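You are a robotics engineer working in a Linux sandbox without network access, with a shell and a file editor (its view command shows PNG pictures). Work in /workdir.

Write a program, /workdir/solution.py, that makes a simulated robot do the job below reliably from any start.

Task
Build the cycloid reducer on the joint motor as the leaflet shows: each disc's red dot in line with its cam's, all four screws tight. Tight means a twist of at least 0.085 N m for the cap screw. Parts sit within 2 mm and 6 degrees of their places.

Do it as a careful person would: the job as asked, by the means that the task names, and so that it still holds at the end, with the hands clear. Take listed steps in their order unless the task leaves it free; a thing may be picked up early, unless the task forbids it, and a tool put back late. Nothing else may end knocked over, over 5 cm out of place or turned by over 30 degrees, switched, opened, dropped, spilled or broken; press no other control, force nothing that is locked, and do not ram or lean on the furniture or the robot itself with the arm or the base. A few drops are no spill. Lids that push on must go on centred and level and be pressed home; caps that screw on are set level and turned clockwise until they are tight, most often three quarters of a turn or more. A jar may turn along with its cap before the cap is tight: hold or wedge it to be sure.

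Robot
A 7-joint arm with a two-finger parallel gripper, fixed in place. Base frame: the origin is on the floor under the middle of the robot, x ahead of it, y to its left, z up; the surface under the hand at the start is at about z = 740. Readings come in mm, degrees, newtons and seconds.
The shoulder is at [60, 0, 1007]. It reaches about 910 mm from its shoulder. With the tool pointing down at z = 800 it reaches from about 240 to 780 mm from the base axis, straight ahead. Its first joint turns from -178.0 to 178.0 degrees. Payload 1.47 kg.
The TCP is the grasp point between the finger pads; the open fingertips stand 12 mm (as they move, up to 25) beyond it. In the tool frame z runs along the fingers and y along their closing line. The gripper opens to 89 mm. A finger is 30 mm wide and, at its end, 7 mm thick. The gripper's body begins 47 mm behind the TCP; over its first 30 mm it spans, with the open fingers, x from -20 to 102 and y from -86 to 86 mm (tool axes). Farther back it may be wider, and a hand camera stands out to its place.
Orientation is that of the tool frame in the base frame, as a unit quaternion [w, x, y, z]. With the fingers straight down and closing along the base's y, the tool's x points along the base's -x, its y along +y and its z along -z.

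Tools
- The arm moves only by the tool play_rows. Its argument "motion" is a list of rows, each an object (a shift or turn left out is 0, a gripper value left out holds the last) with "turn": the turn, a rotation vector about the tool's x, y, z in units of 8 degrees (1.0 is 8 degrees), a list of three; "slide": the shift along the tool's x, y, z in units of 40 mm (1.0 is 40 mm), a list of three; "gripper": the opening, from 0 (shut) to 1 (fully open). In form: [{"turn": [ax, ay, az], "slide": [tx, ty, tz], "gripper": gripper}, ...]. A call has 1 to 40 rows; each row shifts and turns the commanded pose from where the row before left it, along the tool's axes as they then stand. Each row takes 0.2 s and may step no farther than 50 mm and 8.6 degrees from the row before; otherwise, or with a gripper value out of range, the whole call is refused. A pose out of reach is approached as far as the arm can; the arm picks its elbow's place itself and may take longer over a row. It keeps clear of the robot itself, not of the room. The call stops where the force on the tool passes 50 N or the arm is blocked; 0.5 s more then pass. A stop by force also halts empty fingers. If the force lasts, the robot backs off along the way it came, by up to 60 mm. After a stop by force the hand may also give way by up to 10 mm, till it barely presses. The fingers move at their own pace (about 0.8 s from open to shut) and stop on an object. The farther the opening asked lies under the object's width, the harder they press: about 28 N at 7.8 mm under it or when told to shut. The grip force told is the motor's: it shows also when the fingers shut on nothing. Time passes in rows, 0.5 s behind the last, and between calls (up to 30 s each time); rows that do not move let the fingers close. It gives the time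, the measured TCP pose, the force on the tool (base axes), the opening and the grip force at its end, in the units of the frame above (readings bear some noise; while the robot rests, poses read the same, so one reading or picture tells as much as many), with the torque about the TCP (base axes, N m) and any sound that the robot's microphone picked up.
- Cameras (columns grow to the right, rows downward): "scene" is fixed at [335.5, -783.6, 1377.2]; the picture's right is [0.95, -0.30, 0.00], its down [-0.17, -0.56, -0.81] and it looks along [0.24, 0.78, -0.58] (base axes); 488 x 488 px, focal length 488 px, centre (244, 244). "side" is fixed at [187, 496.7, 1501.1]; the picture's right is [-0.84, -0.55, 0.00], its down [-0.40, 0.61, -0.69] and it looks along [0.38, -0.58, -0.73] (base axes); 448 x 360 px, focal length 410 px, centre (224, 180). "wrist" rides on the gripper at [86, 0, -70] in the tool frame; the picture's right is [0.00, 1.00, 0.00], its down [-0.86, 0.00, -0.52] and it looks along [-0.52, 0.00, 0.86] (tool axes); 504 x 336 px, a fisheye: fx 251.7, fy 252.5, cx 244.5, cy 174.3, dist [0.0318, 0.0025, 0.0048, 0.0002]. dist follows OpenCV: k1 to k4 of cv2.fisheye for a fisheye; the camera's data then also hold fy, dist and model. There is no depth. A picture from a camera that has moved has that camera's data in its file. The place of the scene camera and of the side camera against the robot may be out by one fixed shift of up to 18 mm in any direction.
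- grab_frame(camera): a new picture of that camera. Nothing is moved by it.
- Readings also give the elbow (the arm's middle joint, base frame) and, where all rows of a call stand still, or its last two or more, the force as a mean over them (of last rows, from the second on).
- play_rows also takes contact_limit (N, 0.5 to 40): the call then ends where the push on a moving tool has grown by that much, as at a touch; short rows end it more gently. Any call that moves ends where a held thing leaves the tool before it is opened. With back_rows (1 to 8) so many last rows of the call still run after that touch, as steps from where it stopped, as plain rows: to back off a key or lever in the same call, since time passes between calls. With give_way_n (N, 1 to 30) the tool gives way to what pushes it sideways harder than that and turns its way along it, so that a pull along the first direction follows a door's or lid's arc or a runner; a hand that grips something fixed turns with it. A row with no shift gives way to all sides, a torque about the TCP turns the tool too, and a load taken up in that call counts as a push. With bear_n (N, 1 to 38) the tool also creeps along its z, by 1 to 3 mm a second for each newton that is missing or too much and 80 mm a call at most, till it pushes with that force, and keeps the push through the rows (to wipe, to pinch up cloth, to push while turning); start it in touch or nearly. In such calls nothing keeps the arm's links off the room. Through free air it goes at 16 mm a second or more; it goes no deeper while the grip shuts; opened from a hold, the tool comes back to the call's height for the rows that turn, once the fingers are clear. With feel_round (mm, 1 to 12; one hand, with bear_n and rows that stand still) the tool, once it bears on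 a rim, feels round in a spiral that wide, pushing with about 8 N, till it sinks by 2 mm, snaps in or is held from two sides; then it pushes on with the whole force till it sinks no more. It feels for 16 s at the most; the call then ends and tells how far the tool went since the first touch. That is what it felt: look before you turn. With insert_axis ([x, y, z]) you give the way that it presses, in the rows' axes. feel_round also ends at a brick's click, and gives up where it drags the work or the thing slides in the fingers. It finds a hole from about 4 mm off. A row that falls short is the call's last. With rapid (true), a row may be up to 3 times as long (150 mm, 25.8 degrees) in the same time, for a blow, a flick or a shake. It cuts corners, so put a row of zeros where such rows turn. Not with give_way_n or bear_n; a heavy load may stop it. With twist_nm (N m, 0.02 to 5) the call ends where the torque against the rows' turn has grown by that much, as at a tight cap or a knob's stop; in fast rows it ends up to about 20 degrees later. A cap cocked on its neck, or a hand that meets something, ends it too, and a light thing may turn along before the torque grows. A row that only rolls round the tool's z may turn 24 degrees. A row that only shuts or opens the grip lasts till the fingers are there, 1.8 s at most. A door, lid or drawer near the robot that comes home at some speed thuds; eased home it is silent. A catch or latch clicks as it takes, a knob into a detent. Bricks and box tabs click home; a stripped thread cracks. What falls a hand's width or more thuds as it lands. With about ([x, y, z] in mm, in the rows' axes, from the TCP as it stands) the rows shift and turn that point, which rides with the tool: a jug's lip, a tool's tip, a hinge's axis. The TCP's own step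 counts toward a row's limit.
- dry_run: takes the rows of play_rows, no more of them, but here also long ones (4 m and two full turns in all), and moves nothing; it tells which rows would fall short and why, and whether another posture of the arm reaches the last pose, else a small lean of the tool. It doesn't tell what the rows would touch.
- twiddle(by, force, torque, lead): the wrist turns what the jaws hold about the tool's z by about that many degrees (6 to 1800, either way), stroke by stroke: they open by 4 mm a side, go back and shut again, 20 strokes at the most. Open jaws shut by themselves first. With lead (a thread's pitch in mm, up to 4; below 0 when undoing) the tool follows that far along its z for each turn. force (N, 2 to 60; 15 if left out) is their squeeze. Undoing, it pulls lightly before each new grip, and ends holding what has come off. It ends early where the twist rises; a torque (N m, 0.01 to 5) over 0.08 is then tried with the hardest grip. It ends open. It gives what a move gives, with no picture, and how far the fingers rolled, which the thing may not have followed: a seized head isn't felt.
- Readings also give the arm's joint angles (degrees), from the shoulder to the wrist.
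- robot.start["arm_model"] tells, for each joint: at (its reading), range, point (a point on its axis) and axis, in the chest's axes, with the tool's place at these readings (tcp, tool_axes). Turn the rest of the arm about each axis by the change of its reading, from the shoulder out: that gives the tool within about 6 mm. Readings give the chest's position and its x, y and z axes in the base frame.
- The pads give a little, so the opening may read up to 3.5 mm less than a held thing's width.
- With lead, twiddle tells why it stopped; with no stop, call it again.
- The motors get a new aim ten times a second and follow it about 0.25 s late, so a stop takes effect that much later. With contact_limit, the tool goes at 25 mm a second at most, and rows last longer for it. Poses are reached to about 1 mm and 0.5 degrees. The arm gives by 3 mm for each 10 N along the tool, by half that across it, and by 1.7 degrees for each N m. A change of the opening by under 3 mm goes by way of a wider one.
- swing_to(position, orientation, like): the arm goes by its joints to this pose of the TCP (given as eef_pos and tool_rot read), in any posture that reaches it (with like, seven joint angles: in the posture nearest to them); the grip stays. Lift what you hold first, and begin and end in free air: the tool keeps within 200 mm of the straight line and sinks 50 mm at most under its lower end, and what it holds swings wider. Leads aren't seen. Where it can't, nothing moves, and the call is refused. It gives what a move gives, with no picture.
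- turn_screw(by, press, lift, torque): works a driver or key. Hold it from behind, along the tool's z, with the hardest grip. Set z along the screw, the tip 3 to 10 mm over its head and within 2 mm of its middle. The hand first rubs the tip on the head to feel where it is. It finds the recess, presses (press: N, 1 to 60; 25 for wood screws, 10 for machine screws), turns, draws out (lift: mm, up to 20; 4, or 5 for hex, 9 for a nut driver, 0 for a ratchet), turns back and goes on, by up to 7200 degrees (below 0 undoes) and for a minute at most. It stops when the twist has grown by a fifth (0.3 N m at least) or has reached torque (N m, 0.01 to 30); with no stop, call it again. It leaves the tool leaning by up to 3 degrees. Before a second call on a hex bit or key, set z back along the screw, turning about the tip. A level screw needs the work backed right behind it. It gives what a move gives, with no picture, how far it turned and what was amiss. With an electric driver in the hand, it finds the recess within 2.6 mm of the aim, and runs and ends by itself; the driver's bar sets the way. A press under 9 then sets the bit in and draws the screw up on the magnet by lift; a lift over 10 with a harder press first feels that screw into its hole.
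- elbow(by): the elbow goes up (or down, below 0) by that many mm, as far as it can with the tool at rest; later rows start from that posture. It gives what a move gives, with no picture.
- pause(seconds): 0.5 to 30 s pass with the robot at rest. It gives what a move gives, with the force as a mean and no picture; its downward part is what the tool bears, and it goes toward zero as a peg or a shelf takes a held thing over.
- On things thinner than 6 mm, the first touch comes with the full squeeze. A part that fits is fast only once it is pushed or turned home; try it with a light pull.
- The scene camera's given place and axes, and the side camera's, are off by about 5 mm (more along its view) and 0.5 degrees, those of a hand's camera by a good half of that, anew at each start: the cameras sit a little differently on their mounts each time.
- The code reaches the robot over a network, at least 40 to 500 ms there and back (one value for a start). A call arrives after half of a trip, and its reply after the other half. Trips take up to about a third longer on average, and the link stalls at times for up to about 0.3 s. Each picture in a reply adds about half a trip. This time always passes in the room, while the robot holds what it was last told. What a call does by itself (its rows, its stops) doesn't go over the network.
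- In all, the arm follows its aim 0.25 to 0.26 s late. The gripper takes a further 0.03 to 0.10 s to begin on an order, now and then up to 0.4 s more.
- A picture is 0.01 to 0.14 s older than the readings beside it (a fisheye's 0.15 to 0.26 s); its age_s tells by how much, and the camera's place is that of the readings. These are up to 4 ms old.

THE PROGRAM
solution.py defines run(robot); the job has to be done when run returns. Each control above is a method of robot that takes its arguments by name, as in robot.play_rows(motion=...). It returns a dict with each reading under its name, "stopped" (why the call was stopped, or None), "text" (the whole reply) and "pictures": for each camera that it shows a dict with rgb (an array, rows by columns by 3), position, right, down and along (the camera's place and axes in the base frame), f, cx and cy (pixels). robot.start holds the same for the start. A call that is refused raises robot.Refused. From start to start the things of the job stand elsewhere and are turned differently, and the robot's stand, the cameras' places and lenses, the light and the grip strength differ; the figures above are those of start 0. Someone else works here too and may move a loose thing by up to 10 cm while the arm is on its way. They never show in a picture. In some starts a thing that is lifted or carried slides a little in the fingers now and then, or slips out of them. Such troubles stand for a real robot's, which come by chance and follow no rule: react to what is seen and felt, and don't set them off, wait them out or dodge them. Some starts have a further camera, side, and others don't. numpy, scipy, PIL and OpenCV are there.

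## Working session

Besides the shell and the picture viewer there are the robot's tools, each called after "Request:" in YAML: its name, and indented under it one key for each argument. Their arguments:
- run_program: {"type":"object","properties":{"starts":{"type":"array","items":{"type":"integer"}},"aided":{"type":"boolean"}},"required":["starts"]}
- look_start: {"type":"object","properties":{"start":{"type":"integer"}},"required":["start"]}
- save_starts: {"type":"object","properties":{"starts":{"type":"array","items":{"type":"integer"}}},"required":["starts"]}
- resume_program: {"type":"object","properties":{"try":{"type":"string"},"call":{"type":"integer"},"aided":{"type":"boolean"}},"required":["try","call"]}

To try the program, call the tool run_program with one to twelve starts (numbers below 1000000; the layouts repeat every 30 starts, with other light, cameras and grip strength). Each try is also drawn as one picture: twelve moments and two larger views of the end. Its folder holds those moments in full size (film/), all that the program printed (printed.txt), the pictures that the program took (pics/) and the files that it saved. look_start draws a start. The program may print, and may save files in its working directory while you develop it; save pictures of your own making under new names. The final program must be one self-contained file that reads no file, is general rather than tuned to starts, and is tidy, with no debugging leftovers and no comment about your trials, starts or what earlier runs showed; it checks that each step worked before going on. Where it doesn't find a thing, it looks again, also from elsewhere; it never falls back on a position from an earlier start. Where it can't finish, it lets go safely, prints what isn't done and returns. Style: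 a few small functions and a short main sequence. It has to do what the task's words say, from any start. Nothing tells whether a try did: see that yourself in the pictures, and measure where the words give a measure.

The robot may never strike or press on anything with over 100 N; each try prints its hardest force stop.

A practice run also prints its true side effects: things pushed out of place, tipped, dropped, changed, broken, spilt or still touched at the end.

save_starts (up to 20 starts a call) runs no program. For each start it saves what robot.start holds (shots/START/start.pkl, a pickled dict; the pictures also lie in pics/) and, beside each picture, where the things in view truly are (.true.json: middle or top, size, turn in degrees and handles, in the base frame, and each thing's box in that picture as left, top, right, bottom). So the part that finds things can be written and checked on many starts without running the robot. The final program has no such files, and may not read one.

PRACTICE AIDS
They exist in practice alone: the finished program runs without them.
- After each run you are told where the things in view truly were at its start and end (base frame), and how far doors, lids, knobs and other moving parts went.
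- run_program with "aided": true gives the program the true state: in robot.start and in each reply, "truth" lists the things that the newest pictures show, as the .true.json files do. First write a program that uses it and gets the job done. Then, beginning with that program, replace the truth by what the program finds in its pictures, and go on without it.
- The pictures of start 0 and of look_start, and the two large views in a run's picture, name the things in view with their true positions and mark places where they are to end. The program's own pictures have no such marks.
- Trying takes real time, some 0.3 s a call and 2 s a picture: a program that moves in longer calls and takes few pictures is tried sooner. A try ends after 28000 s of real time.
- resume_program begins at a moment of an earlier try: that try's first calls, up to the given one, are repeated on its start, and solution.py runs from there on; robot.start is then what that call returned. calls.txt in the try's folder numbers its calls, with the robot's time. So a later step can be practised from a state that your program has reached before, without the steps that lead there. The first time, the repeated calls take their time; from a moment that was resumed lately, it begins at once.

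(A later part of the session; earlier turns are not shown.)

```bash
cd /workdir && awk '/SLIP roller/{f=1} f' runs/028_start250/log.txt | grep -v "  free\|unwind\|PRINT" | cut -c1-190 | head -130
```

```text
 844.3 #544 SLIP roller [618.7 70.9 925.9] fit w 2.0 asked 2.0
 900.2 #595 chart cov[716 -199]1.9 fla[598 -203]1.9 bea[503 -248]2.1 rol_[548 23]1.5 rol[541 -47]4.1 rol[491 190]4.1 rol[514 20]4.1 rol[797 -161]3.8 scr[595 -323]1.7 scr[593 -367]1.7 scr[551
 949.5 #614   stray (roller [597.7 232.8] 760.5 105.0 36.5) 0.36
 949.5 #614   search roller False shot 179
 965.4 #619   round [541.4 -46.5] shot 179 rol_[6.0 64.5]1.1 rol[0.0 0.0]4.1
 969.0 #622   find roller [541.8 -46.8] 0.0 shot 181
 969.0 #622   pose [541.8 -46.8 797.9] rel -4 t 0 21 fit 0
 981.3 #631   held (roller 12.0 [-0.0 0.0 58.0] 9.8 fit 0) w 12.0 [-6.0 18.0 0.0 125.0 0.0 37.0 4.0]
 991.5 #639     touch [692.6 -70.0 850.2] F [-0.5 0.9 0.2]
 996.2 #639   sink [0.3 -0.2 0.2] rel -84
1007.9 #647     touch [693.2 -69.4 860.3] F [1.1 0.3 0.3]
1009.9 #647   top -0.1
1009.9 #647 FIT roller
1028.1 #662   round [491.8 189.8] shot 187 rol[0.0 0.0]4.2
1031.7 #665   find roller [491.7 189.8] 0.0 shot 189
1031.7 #665   pose [491.7 189.8 797.9] rel -4 t 0 21 fit 0
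1044.1 #674   held (roller 11.5 [-0.7 -0.1 58.1] -20.0 fit 0) w 11.5 [6.0 17.0 18.0 128.0 -8.0 37.0 10.0]
1052.4 #679     touch [622.4 -70.8 849.9] F [-0.6 0.1 0.3]
1057.3 #679   sink [0.1 -0.3 -0.2] rel -83
1067.5 #687     touch [622.4 -69.7 860.2] F [0.7 -0.2 -0.5]
1069.2 #687   top -0.2
1069.2 #687 FIT roller
1085.1 #702   round [512.9 19.5] shot 195 rol_[34.5 4.5]1.5 rol[0.0 0.0]4.0
1088.8 #705   find roller [513.4 20.4] 0.0 shot 197
1088.8 #705   pose [513.4 20.4 797.9] rel -3 t 0 21 fit 0
1101.9 #715   held (roller 11.6 [-0.6 0.0 57.2] -0.2 fit 0) w 11.6 [-14.0 14.0 16.0 132.0 -7.0 35.0 7.0]
1110.3 #722     touch [682.7 -94.1 849.0] F [-0.1 0.0 0.9]
1115.2 #722   sink [0.2 -0.0 -0.2] rel 54
1123.9 #728     touch [682.3 -94.1 860.4] F [-0.6 0.5 0.6]
1125.7 #728   top 0.0
1125.7 #728 FIT roller
1143.3 #743   round [797.7 -160.6] shot 203 rol[0.0 0.0]4.3
1147.0 #746   find roller [797.8 -160.7] 0.0 shot 205
1147.0 #746   pose [802.9 -161.6 801.0] rel 2 t 15 21 stand 15
1160.0 #756   held (roller 12.0 [-20.8 -0.1 57.3] 10.1 stand 15) w 12.0 [-14.0 61.0 2.0 56.0 -2.0 48.0 -2.0]
1160.0 #756   pose [533.6 -133.2 800.8] rel -4 t 15 24.0
1170.1 #762     touch [534.1 -133.0 800.9] F [-0.2 0.1 0.1]
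1175.3 #764   set down [528.7 -131.4]
1179.9 #769   round [528.7 -131.4] shot 206 rol[0.0 0.0]4.1
1184.2 #772   find roller [528.7 -130.7] 0.0 shot 208
1184.2 #772   pose [528.7 -130.7 797.9] rel -4 t 0 21 fit 0
1196.8 #782   held (roller 12.0 [-0.5 0.0 58.1] 20.0 fit 0) w 12.0 [-13.0 18.0 -3.0 124.0 1.0 37.0 4.0]
1205.7 #789     touch [633.2 -44.9 850.9] F [-1.4 -0.2 0.0]
1210.4 #789   sink [0.3 -0.2 0.8] rel 50
1221.5 #798     touch [632.8 -45.1 860.2] F [0.1 -0.1 1.1]
1223.4 #798   top -0.2
1223.4 #798 FIT roller
1239.8 #813   round [547.4 24.0] shot 214 rol_[0.0 0.0]1.3
1239.8 #813   find roller [547.4 24.0] 90.0 shot 215
1239.8 #813   pose [547.4 0.5 768.3] rel 90 t 48 21 stand -42
1253.6 #822   held (roller 12.2 [13.6 0.1 48.8] -0.2 stand -42) w 12.2 [7.0 38.0 -29.0 110.0 65.0 77.0 -150.0]
1253.6 #822   pose [532.6 -50.0 785.4] rel -74 t -42 24.2
1257.4 #825     sound heard: thud
1262.7 #826     play_rows {} [533.0 -49.2 914.5] F [0.3 0.0 -0.1] w 2.2  stopped in row 2: the held thing left the tool; the commanded pose is now the measured one
1263.6 #826 SLIP roller [533.0 -49.2 914.5] set_down w 2.2 asked 2.0
1263.6 #827 ! set_down Mishap('the roller slipped out of the fingers')
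1321.8 #878 chart cov[716 -199]1.9 fla[598 -203]1.8 bea[503 -248]2.1 rol_[547 -61]1.2 scr[595 -323]1.7 scr[593 -367]1.7 scr[551 -365]1.7 scr[551 -323]1.6
1346.6 #881   stray (roller [547.0 -59.6] 747.6 -61.2 89) 0.54
1346.6 #881   search roller True shot 241
1346.6 #881   pose [535.6 -39.1 770.2] rel -56 t 48 21 stand -41
1367.6 #888   held (roller 12.0 [12.6 -0.1 49.6] 0.1 stand -41) w 12.0 [52.0 29.0 -44.0 134.0 -71.0 28.0 140.0]
1367.6 #888   pose [546.3 -23.6 785.8] rel 43 t -41 24.0
1371.4 #891     sound heard: thud, thud, thud
1371.4 #891     play_rows {} [542.9 -25.7 914.0] F [-0.9 1.2 -1.2] w 1.3  stopped in row 13: the held thing left the tool; the commanded pose is now the measured on
1376.0 #892 SLIP roller [543.0 -27.3 915.5] set_down w 1.3 asked 2.0
1376.0 #893 ! set_down Mishap('the roller slipped out of the fingers')
1431.5 #943 chart cov[716 -199]1.9 fla[598 -203]1.9 bea[503 -248]2.2 scr[595 -367]1.7 scr[595 -323]1.7 scr[551 -367]1.7 scr[550 -322]1.6
1456.5 #946   stray (roller [597.7 231.7] 761.8 104.5 32.1) 0.27
1456.5 #946   search roller True shot 266
1456.5 #946   pose [597.2 233.7 792.3] rel 81 t 0 21 stand -32.1
1485.3 #954 ! pick Mishap('the grip missed the roller')
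1543.6 #1004 chart cov[716 -199]1.9 fla[598 -203]1.8 bea[503 -248]2.1 scr[595 -323]1.8 scr[593 -367]1.7 scr[550 -367]1.7 scr[550 -322]1.7
1572.3 #1007   stray (roller [597.2 229.4] 766.0 87.8 33.1) 0.28
1572.3 #1007   search roller True shot 291
1572.3 #1007   pose [597.3 231.3 796.3] rel 65 t 0 21 stand -33.1
1605.2 #1018 ! pick Mishap('the grip missed the roller')
1661.9 #1068 chart cov[716 -199]1.9 fla[598 -203]1.8 bea[503 -248]2.1 scr[595 -323]1.7 scr[593 -367]1.7 scr[551 -365]1.7 scr[550 -322]1.6
1686.0 #1071   stray (roller [597.5 229.8] 764.4 105.4 34.5) 0.27
1686.0 #1071   search roller True shot 316
1686.0 #1071   pose [597.1 231.4 794.6] rel 82 t 0 21 stand -34.5
1716.6 #1081 ! pick Mishap('the grip missed the roller')
1773.3 #1131 chart cov[716 -199]1.9 fla[598 -203]1.9 bea[503 -248]2.1 scr[593 -323]1.8 scr[595 -367]1.7 scr[551 -367]1.7 scr[551 -323]1.6
1798.1 #1134   stray (roller [596.7 232.4] 760.9 105.7 33.3) 0.28
1798.1 #1134   search roller True shot 341
1798.1 #1134   pose [596.2 234.2 791.2] rel 82 t 0 21 stand -33.3
1821.8 #1140     touch [596.4 234.9 792.1] F [-0.9 0.3 0.5]
1827.2 #1143 ! pick Mishap('the grip missed the roller')
1884.0 #1193 chart cov[716 -199]1.9 fla[598 -203]1.8 bea[503 -248]2.1 scr[595 -323]1.8 scr[595 -367]1.7 scr[551 -367]1.7 scr[550 -322]1.6
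1908.1 #1196   stray (roller [597.5 229.7] 765.5 100.4 32.5) 0.28
1908.1 #1196   search roller True shot 366
1908.1 #1196   pose [597.2 231.7 795.9] rel 77 t 0 21 stand -32.5
1936.8 #1207 ! pick Mishap('the grip missed the roller')
1993.4 #1257 chart cov[716 -199]1.9 fla[598 -203]1.8 bea[503 -248]2.2 scr[595 -367]1.7 scr[595 -323]1.7 scr[550 -367]1.7 scr[550 -322]1.6
2017.3 #1260   stray (roller [596.9 231.0] 763.0 103.3 33.3) 0.27
2017.3 #1260   search roller True shot 391
2017.3 #1260   pose [596.5 232.8 793.3] rel 80 t 0 21 stand -33.3
2043.7 #1268 ! pick Mishap('the grip missed the roller')
2088.6 #1308 sweep -6.0
2088.6 #1308 chart cov[715 -200]1.8 fla[596 -203]1.7 bea[503 -248]2.3 rol[676 -425]1.1 scr[595 -323]1.7 scr[593 -367]1.7 scr[551 -367]1.7 scr[551 -323]1.6
2108.0 #1312   round [675.7 -425.4] shot 410 rol[0.0 0.0]1.1
2111.7 #1315   find roller [680.1 -424.1] 0.0 shot 412
2111.7 #1315   pose [671.0 -429.3 800.8] rel 65 t 48 21 stand 48
2116.2 #1318     play_rows {} [669.3 -430.0 854.5] F [-1.8 -0.2 -0.2] w 21.2  stopped in row 1: the force on the tool passed its limit at 50 N (the readings are from af
2117.3 #1318 ! pick Mishap('the hand met something on its way')
2175.7 #1369 chart cov[716 -199]1.9 fla[598 -203]1.8 bea[503 -248]2.2 scr[595 -323]1.8 scr[595 -367]1.7 scr[550 -367]1.7 scr[550 -322]1.6
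2175.7 #1369   stray (roller [598.1 232.2] 761.9 110.1 31.0) 0.27
2175.7 #1369   search roller True shot 437
2175.7 #1369   pose [597.3 234.4 792.5] rel 87 t 0 21 stand -31.0
2219.9 #1379 ! pick Mishap('the grip missed the roller')
2277.2 #1429 chart cov[716 -199]1.9 fla[598 -203]1.8 bea[503 -248]2.1 rol_[500 313]1.3 scr[593 -323]1.8 scr[593 -367]1.7 scr[550 -367]1.7 scr[550 -322]1.6
2277.2 #1429   stray (roller [501.1 313.0] 747.4 52.6 89) 0.54
2277.2 #1429   search roller True shot 461
2277.2 #1429   pose [486.8 294.3 770.0] rel 18 t 48 21 stand -41
2315.6 #1436   held (roller 11.8 [12.8 0.1 49.4] -0.2 stand -41) w 11.8 [24.0 22.0 8.0 131.0 142.0 23.0 -161.0]
2315.6 #1436   pose [535.1 341.0 785.7] rel 64 t -41 23.8
2329.8 #1446     touch [535.2 340.6 784.5] F [0.3 -0.7 1.0]
2335.0 #1448   set down [539.2 318.6]
2341.7 #1453   round [539.2 318.6] shot 461 rol[0.0 -1.5]4.2
2345.2 #1456   find roller [540.3 317.2] 0.0 shot 463
2345.2 #1456   pose [540.3 317.2 797.9] rel -3 t 0 21 fit 0
2356.3 #1464   held (roller 12.1 [-0.1 0.0 58.4] -30.2 fit 0) w 12.1 [26.0 32.0 8.0 102.0 -6.0 46.0 7.0]
2366.5 #1472     touch [682.8 -46.0 852.2] F [0.7 -0.4 1.0]
2371.2 #1473     play_rows {'bear_n': 9, 'give_way_n': 1.5, 'insert_axis': [0.0, -1.2246467991473535e-16, 1.0]} [684.0 -46.2 851.9] F [-1.2 -0.6 9.0] w 12.2  
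2373.1 #1474     touch [683.1 -45.7 850.6] F [0.4 0.1 -1.0]
2374.9 #1474   sink [0.9 -0.6 0.2] rel -41
2387.8 #1483     touch [682.7 -45.0 860.4] F [0.1 0.2 0.3]
2389.4 #1483   top 0.0
2389.4 #1483 FIT roller
2445.7 #1534 sweep -6.0
2445.7 #1534 chart cov[716 -200]2.2 fla[598 -203]1.9 bea[503 -248]2.3 scr[595 -367]1.7 scr[550 -323]1.7 scr[595 -323]1.7 scr[550 -367]1.6 scr[703 -530]1.1
```

```bash
cd /workdir && awk '/FIT cover/{f=1} f' runs/028_start246/log.txt | grep -v "unwind\|PRINT" | cut -c1-210 | head -90; echo; grep -B12 -A3 "grip missed the screw')" runs/028_start249/log.txt | cut -c1-200 | head -30; echo;  grep -B8 -A3 "did not get down beside the roller')" runs/028_start255/log.txt | cut -c1-200 | head -16; grep -h "SHORT\|REFUSED\|HOLD" runs/028_start*/log.txt | cut -c1-160 | head -20
```

```text
1001.5 #742 FIT cover
1020.4 #759   round [472.2 156.4] shot 163 scr[28.5 -30.0]1.7 scr[-1.5 0.0]1.7 scr[0.0 -61.5]1.6 scr[-31.5 -30.0]1.5
1023.7 #762   find screw [471.5 156.0] 0.0 shot 165
1023.7 #762   pose [471.5 156.0 816.9] rel -1 t 0 19 fit 0
1027.8 #766     free [471.0 154.5 829.1] F [0.7 0.3 0.0]
1030.8 #768     free [471.0 155.7 816.9] F [-0.5 0.0 -0.2]
1033.4 #769   held (screw 9.6 [1.1 0.1 72.7] -19.9 fit 0) w 9.6 [20.0 8.0 0.0 134.0 0.0 38.0 1.0]
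1036.4 #772     free [389.7 377.8 921.1] F [-0.4 0.2 -0.2]
1041.0 #777     touch [389.3 378.9 873.6] F [-0.3 0.2 -0.4]
1046.8 #777   sink [0.0 0.3 -1.1] rel -0
1046.8 #778     twiddle {'by': 720, 'force': 20, 'torque': 0.1, 'lead': 0.3} [390.0 379.8 872.7] F [-0.2 -1.4 0.6] w 15.5 720.0 
1097.4 #781     free [391.0 381.1 887.6] F [-0.5 0.7 0.7]
1101.6 #786     touch [389.5 379.2 879.4] F [-0.1 -0.3 0.7]
1103.5 #786   top -3.0
1103.5 #786 FIT screw
1122.7 #803   round [500.7 126.4] shot 171 scr[1.5 0.0]1.7 scr[-28.5 -31.5]1.5 scr[-60.0 0.0]1.5
1126.0 #806   find screw [502.9 124.8] 0.0 shot 173
1126.0 #806   pose [502.9 124.8 816.9] rel 4 t 0 19 fit 0
1129.9 #810     free [502.0 124.5 830.7] F [0.3 -0.1 0.8]
1134.5 #814     free [502.0 124.3 815.4] F [-0.5 -0.6 0.6]
1137.1 #815   held (screw 9.7 [1.0 0.1 71.6] -20.0 fit 0) w 9.7 [16.0 12.0 -1.0 130.0 0.0 38.0 -5.0]
1140.5 #818     free [283.1 378.5 920.2] F [-0.5 -0.2 0.2]
1143.8 #821     touch [283.7 378.8 916.5] F [0.6 -0.9 1.1]
1145.5 #822     play_rows {'bear_n': 10, 'feel_round': 3, 'insert_axis': [0.0, -1.2246467991473535e-16, 1.0]} [284.5 381.3 912.3] F [-0.2 1.6 7.2] w 9.7  
1162.7 #823     touch [285.2 381.7 912.2] F [-0.7 0.3 1.7]
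1164.0 #824     play_rows {'bear_n': 9, 'give_way_n': 1.5, 'insert_axis': [0.0, -1.2246467991473535e-16, 1.0]} [287.2 384.3 911.2] F [0.4 2.1 7.9] w 9.7  
1165.8 #824   sink [3.8 5.8 37.6] rel 0
1168.4 #828     free [283.1 378.9 919.6] F [0.7 -0.1 -0.8]
1173.3 #833     touch [282.2 378.5 870.8] F [-0.7 -0.4 0.8]
1179.5 #833   sink [-1.2 -0.0 -2.8] rel -1
1179.5 #834     sound heard: thud
1179.5 #834     twiddle {'by': 720, 'force': 20, 'torque': 0.1, 'lead': 0.3} [282.2 380.7 870.3] F [-0.5 -0.3 -0.2] w 0.2 150.0 the grip shut on nothing
1201.2 #837     free [284.7 379.6 887.7] F [-0.3 -0.2 -0.6]
1205.6 #842     free [285.0 378.6 871.8] F [0.3 -1.2 -0.5]
1207.8 #842   top -10.6
1209.9 #845     free [284.2 379.1 887.0] F [0.1 0.3 -0.5]
1214.2 #850     free [284.1 379.4 872.5] F [0.4 -0.2 -0.8]
1216.5 #850   top -9.9
1267.5 #900 chart dis[202 431]1.0 rol[-12 686]1.0 scr[441 126]1.7 scr[472 95]1.6 scr[-57 483]1.3 scr[-74 500]1.2 scr[-66 492]1.1 scr[-50 477]1.0
1290.6 #903   REJECT disc [202.2 430.9] shot 198
1325.8 #931   REJECT screw [-49.8 477.4] shot 205
1330.6 #935   REJECT screw [166.2 511.9] shot 206
1337.6 #939   REJECT roller [215.7 229.9] shot 207
1337.6 #939   stray (screw [217.9 381.2] 744.6 -66.8 89) 0.43
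1337.6 #939   search screw True shot 208
1337.6 #939   pose [218.1 380.9 768.5] rel -134 t 25 15 lay 26
1354.1 #943     free [218.9 383.4 780.8] F [0.5 -0.4 0.6]
1359.5 #948     touch [217.5 381.4 769.2] F [-0.3 0.2 0.3]
1363.2 #950   held (screw 4.6 [14.1 -0.1 35.7] 0.3 lay 26) w 4.6 [69.0 22.0 6.0 122.0 -21.0 57.0 156.0]
1363.2 #950   pose [246.0 488.7 768.4] rel -9 t 48 19 stand -41
1363.2 #950   pose [263.6 519.2 771.0] rel -9 t 26 16.6
1371.0 #954     free [264.5 520.1 781.8] F [0.4 0.1 -0.8]
1377.3 #959     touch [263.4 518.0 770.8] F [-0.3 0.1 0.5]
1382.5 #961   set down [263.7 519.4]
1433.3 #1011 chart scr[441 125]1.7 scr[472 95]1.6 scr[-53 480]1.2 scr[-74 500]1.2 scr[-60 486]1.2 scr[-80 507]1.1
1486.1 #1038   REJECT roller [-11.0 687.9] shot 238
1491.9 #1042   stray (screw [263.4 517.2] 744.8 -119.8 89) 0.44
1491.9 #1042   search screw True shot 240
1491.9 #1042   pose [280.3 546.7 765.3] rel -8 t 0 19 lay -1
1510.2 #1046     free [281.8 546.7 781.4] F [0.1 -0.8 -0.9]
1515.7 #1051     free [279.0 546.1 765.3] F [0.5 -0.3 0.5]
1519.3 #1053 ! pick Mishap('the grip missed the screw')
1571.0 #1103 chart rol[-17 452]1.0 scr[441 125]1.7 scr[472 95]1.6 scr[-57 483]1.2 scr[-72 498]1.2 scr[-83 510]1.1 scr[-65 491]1.1
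1639.3 #1134   stray (screw [262.6 519.4] 744.2 -121.0 89) 0.43
1639.3 #1134   search screw True shot 272
1639.3 #1134   pose [280.1 548.5 764.7] rel -9 t 0 19 lay -1
1655.1 #1138     free [279.4 549.6 780.8] F [-0.3 0.2 0.0]
1660.4 #1143     free [280.9 548.7 765.2] F [-0.1 -1.0 1.1]
1663.8 #1145 ! pick Mishap('the grip missed the screw')
1715.3 #1195 chart scr[441 125]1.7 scr[472 95]1.5 scr[-54 482]1.3 scr[-74 501]1.2 scr[-62 489]1.0 scr[-24 447]1.0
1757.7 #1210   REJECT screw [-73.8 501.4] shot 299
1769.9 #1222   REJECT roller [-17.6 456.1] shot 302
1782.1 #1230   stray (screw [263.2 519.1] 744.4 -120.2 89) 0.44
1782.1 #1230   search screw True shot 305
1782.1 #1230   pose [280.3 548.4 764.9] rel -8 t 0 19 lay -1
1800.1 #1234     free [278.6 548.1 778.4] F [0.4 -0.3 -0.5]
1805.4 #1239     free [280.0 549.0 766.3] F [0.8 -0.2 -0.3]
1809.0 #1241 ! pick Mishap('the grip missed the screw')
1860.9 #1291 chart scr[441 125]1.6 scr[472 95]1.6 scr[-60 485]1.3 scr[-77 501]1.2 scr[-69 494]1.2 scr[-53 479]1.1
1920.4 #1326   stray (screw [263.0 520.4] 744.5 60.7 89) 0.44
1920.4 #1326   search screw True shot 338
1920.4 #1326   pose [245.6 489.4 767.9] rel -9 t 48 19 stand -41
1938.9 #1330     free [246.6 490.3 780.9] F [0.4 -0.5 1.6]
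1944.1 #1335     free [245.5 487.9 768.7] F [0.0 0.4 -0.1]
1946.8 #1336   held (screw 8.8 [25.1 -0.3 64.6] 0.5 stand -41) w 8.8 [118.0 48.0 -50.0 145.0 -15.0 -46.0 48.0]
1946.8 #1336   pose [514.4 104.4 821.3] rel -73 t -41 20.8
1955.9 #1341     free [515.5 102.5 842.6] F [0.0 0.4 -0.3]
1961.8 #1346     free [513.9 105.0 817.0] F [-0.1 -0.3 -0.5]
1967.8 #1348   set down [502.9 124.8]
1979.4 #1355   round [268.1 523.1] shot 338 scr[0.0 0.0]inf

1723.5 #1223   sink [-0.3 -0.0 -0.7] rel 0
1723.5 #1224     twiddle {'by': 720, 'force': 20, 'torque': 0.1, 'lead': 0.3} [284.4 380.0 872.0] F [0.4 0.4 -0.2] w 15.6 720.0 
1774.4 #1227     free [285.3 379.7 886.8] F [0.2 -0.8 -0.4]
1777.8 #1231     touch [283.7 380.3 879.3] F [-0.5 -0.2 1.6]
1779.7 #1231   top -3.1
1779.7 #1231 FIT screw
1796.6 #1246   unwind [79.0 -15.0 2.0 122.0 1.0 73.0 -0.0] 
1798.4 #1248   round [88.9 550.5] shot 304 scr[0.0 0.0]1.3
1801.7 #1251   find screw [90.9 555.1] 0.0 shot 306
1801.7 #1251   pose [90.9 555.1 816.9] rel 3 t 0 19 fit 0
1805.6 #1255     free [91.0 554.0 831.9] F [-0.4 0.3 -0.7]
1810.7 #1260     free [91.0 553.7 816.7] F [0.0 -0.1 0.4]
1814.2 #1262 ! pick Mishap('the grip missed the screw')
1814.2 #1262 PRINT Trying again: the grip missed the screw.
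1817.9 #1264   unwind [53.0 -15.0 1.0 122.0 0.0 73.0 0.0] 
1864.7 #1312 chart rol[614 170]1.6 rol[581 137]1.4 scr[442 125]1.4 scr[472 93]1.4

1129.3 #801     touch [632.3 -46.2 860.4] F [-1.1 -0.1 0.3]
1131.1 #801   top 0.0
1131.1 #801 FIT roller
1146.5 #816   round [692.6 -429.8] shot 216 rol[-34.5 27.0]1.6 rol[0.0 0.0]1.3
1151.2 #819   find roller [687.5 -430.0] 0.0 shot 218
1151.2 #819   pose [687.6 -430.3 801.9] rel -46 t 25 21 stand 25
1155.9 #823     touch [689.4 -429.1 822.9] F [-0.1 -0.8 1.1]
1158.1 #823   bump [689.4 -429.1 822.9]
1158.1 #823 ! pick Mishap('the fingers did not get down beside the roller')
1158.1 #823 PRINT Trying again: the fingers did not get down beside the roller.
1161.8 #825   unwind [-8.0 -15.0 2.0 122.0 0.0 73.0 -0.0] 
1208.2 #873 chart cov[702 -310]1.5 fla[498 -29]1.4 bea[534 -209]2.0 rol[406 -40]1.1 scr[499 -367]1.6 scr[544 -323]1.6 scr[499 -323]1.6 scr[544 -367]1.5
3237.0 #1994   SHORT [675.6 -400.9 879.0] ([670.1 -401.8 849.0] 330.0 48) [-42.0 40.0 14.0 102.0 18.0 -12.0 -26.0] pick
3239.0 #1995   SHORT [675.8 -402.7 969.7] ([675.6 -400.9 1000.0] -29.5 50.5) [-31.0 29.0 -1.0 100.0 19.0 4.0 -20.0] unwind
3247.4 #1999   SHORT [676.1 -400.8 879.1] ([670.1 -401.8 849.0] 330.0 48) [-42.0 40.0 11.0 103.0 8.0 -13.0 -16.0] pick
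3361.5 #2069   SHORT [705.8 -362.8 879.1] ([701.2 -362.6 849.0] 270.0 48) [9.0 61.0 -47.0 70.0 -10.0 44.0 84.0] pick
3363.6 #2070   SHORT [703.3 -364.6 970.2] ([705.8 -362.8 1000.0] -90.0 49.3) [7.0 54.0 -47.0 65.0 -10.0 54.0 76.0] unwind
3372.6 #2074   SHORT [703.4 -362.8 878.8] ([701.2 -362.6 849.0] 270.0 48) [-12.0 52.0 -10.0 67.0 -49.0 56.0 101.0] pick
 314.5 #174   SHORT [723.5 245.8 906.3] ([719.7 241.0 900.2] 16.0 25.0) [17.0 34.0 4.0 89.0 -8.0 33.0 10.0] look_round
1006.9 #570   SHORT [675.2 82.3 914.5] ([668.3 97.4 913.9] 80 -41) [12.0 65.0 -10.0 23.0 4.0 110.0 -17.0] set_down
1008.2 #571   SHORT [674.0 83.4 911.9] ([668.3 97.4 854.4] 80 -41) [12.0 65.0 -10.0 25.0 3.0 110.0 -18.0] set_down
1012.4 #573   unwind [9.0 -15.0 -0.0 122.0 0.0 73.0 0.0] HOLD
 225.8 #168   SHORT [255.5 418.0 900.5] ([209.8 395.2 910.0] 62.4 15.1) [175.0 28.0 -103.0 146.0 24.0 19.0 22.0] look_round
 226.6 #169   SHORT [255.3 417.9 900.4] ([255.5 418.0 1000.0] 33.2 28.7) [176.0 28.0 -103.0 146.0 23.0 19.0 22.0] unwind
 227.4 #170   SHORT [255.2 417.9 900.4] ([255.3 417.9 1000.0] 33.2 0) [176.0 28.0 -103.0 146.0 23.0 19.0 22.0] unwind
 227.4 #170 REFUSED swing_to it found no way there; nothing moved
 891.2 #666   SHORT [447.5 696.6 856.5] ([445.4 694.8 849.0] 60.0 25) [57.0 59.0 8.0 56.0 -10.0 40.0 6.0] pick
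 893.5 #667   SHORT [444.8 693.2 805.9] ([445.4 694.8 814.0] 60.0 25) [57.0 63.0 8.0 56.0 -11.0 37.0 6.0] pick
 664.9 #509   SHORT [378.2 385.0 887.5] ([372.8 379.7 884.7] 90.0 0) [15.0 13.0 38.0 118.0 -10.0 52.0 -32.0] sink
```

View /workdir/runs/028_start250/film.png

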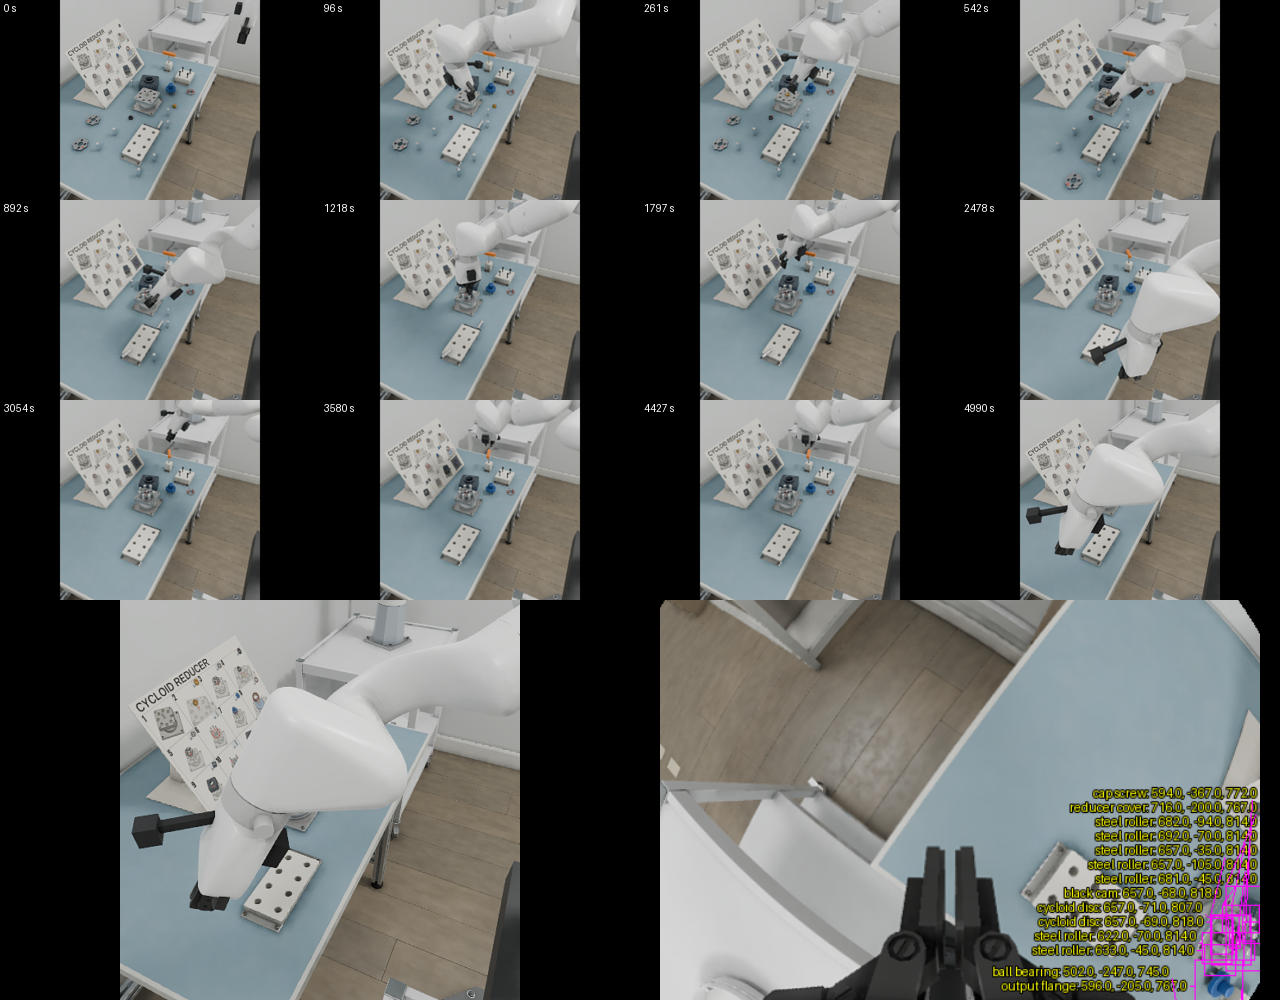

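```bash
cd /workdir; ls; cp -r src src_028; wc -l src/*.py; cat mk.sh
```

```text
__pycache__
cams.py
clean.py
det.py
dv.py
exp.py
lib0.py
lib1.py
lib2.py
mk.sh
mont.py
o1.txt
o2.txt
pics
rect.py
runs
sh.py
shots
solution.py
src
src_020
src_023
src_025
src_026
start0
t.py
t10.py
t11.py
t12.py
t13.py
t14.py
t15.py
t16.py
t17.py
t18.py
t19.py
t2.py
t20.py
t21.py
t22.py
t23.py
t24.py
t25.py
t26.py
t27.py
t28.py
t29.py
t3.py
t30.py
t31.py
t32.py
t33.py
t34.py
t35.py
t36.py
t4.py
t5.py
t6.py
t7.py
t8.py
t9.py
up.py
v
vis0.py
  134 src/a.py
  206 src/b.py
  123 src/c.py
  101 src/d.py
   99 src/dev.py
  316 src/e.py
  106 src/s.py
  194 src/t.py
 1279 total
cd /workdir; cat src/a.py src/b.py src/c.py src/d.py src/s.py src/t.py src/e.py > clean.py
if [ "$1" = clean ]; then cp clean.py solution.py; else cat clean.py src/dev.py > solution.py; fi
python3 -m py_compile solution.py && wc -l clean.py
python3 - <<'P'
import builtins,symtable
def walk(t,g):
    for s in t.get_symbols():
        if s.is_global() and s.is_referenced() and s.get_name() not in g and not hasattr(builtins,s.get_name()): print('undefined',s.get_name(),'in',t.get_name())
    for c in t.get_children(): walk(c,g)
t=symtable.symtable(open('solution.py').read(),'s','exec'); walk(t,{s.get_name() for s in t.get_symbols() if s.is_assigned() or s.is_imported() or s.is_namespace()})
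P
```

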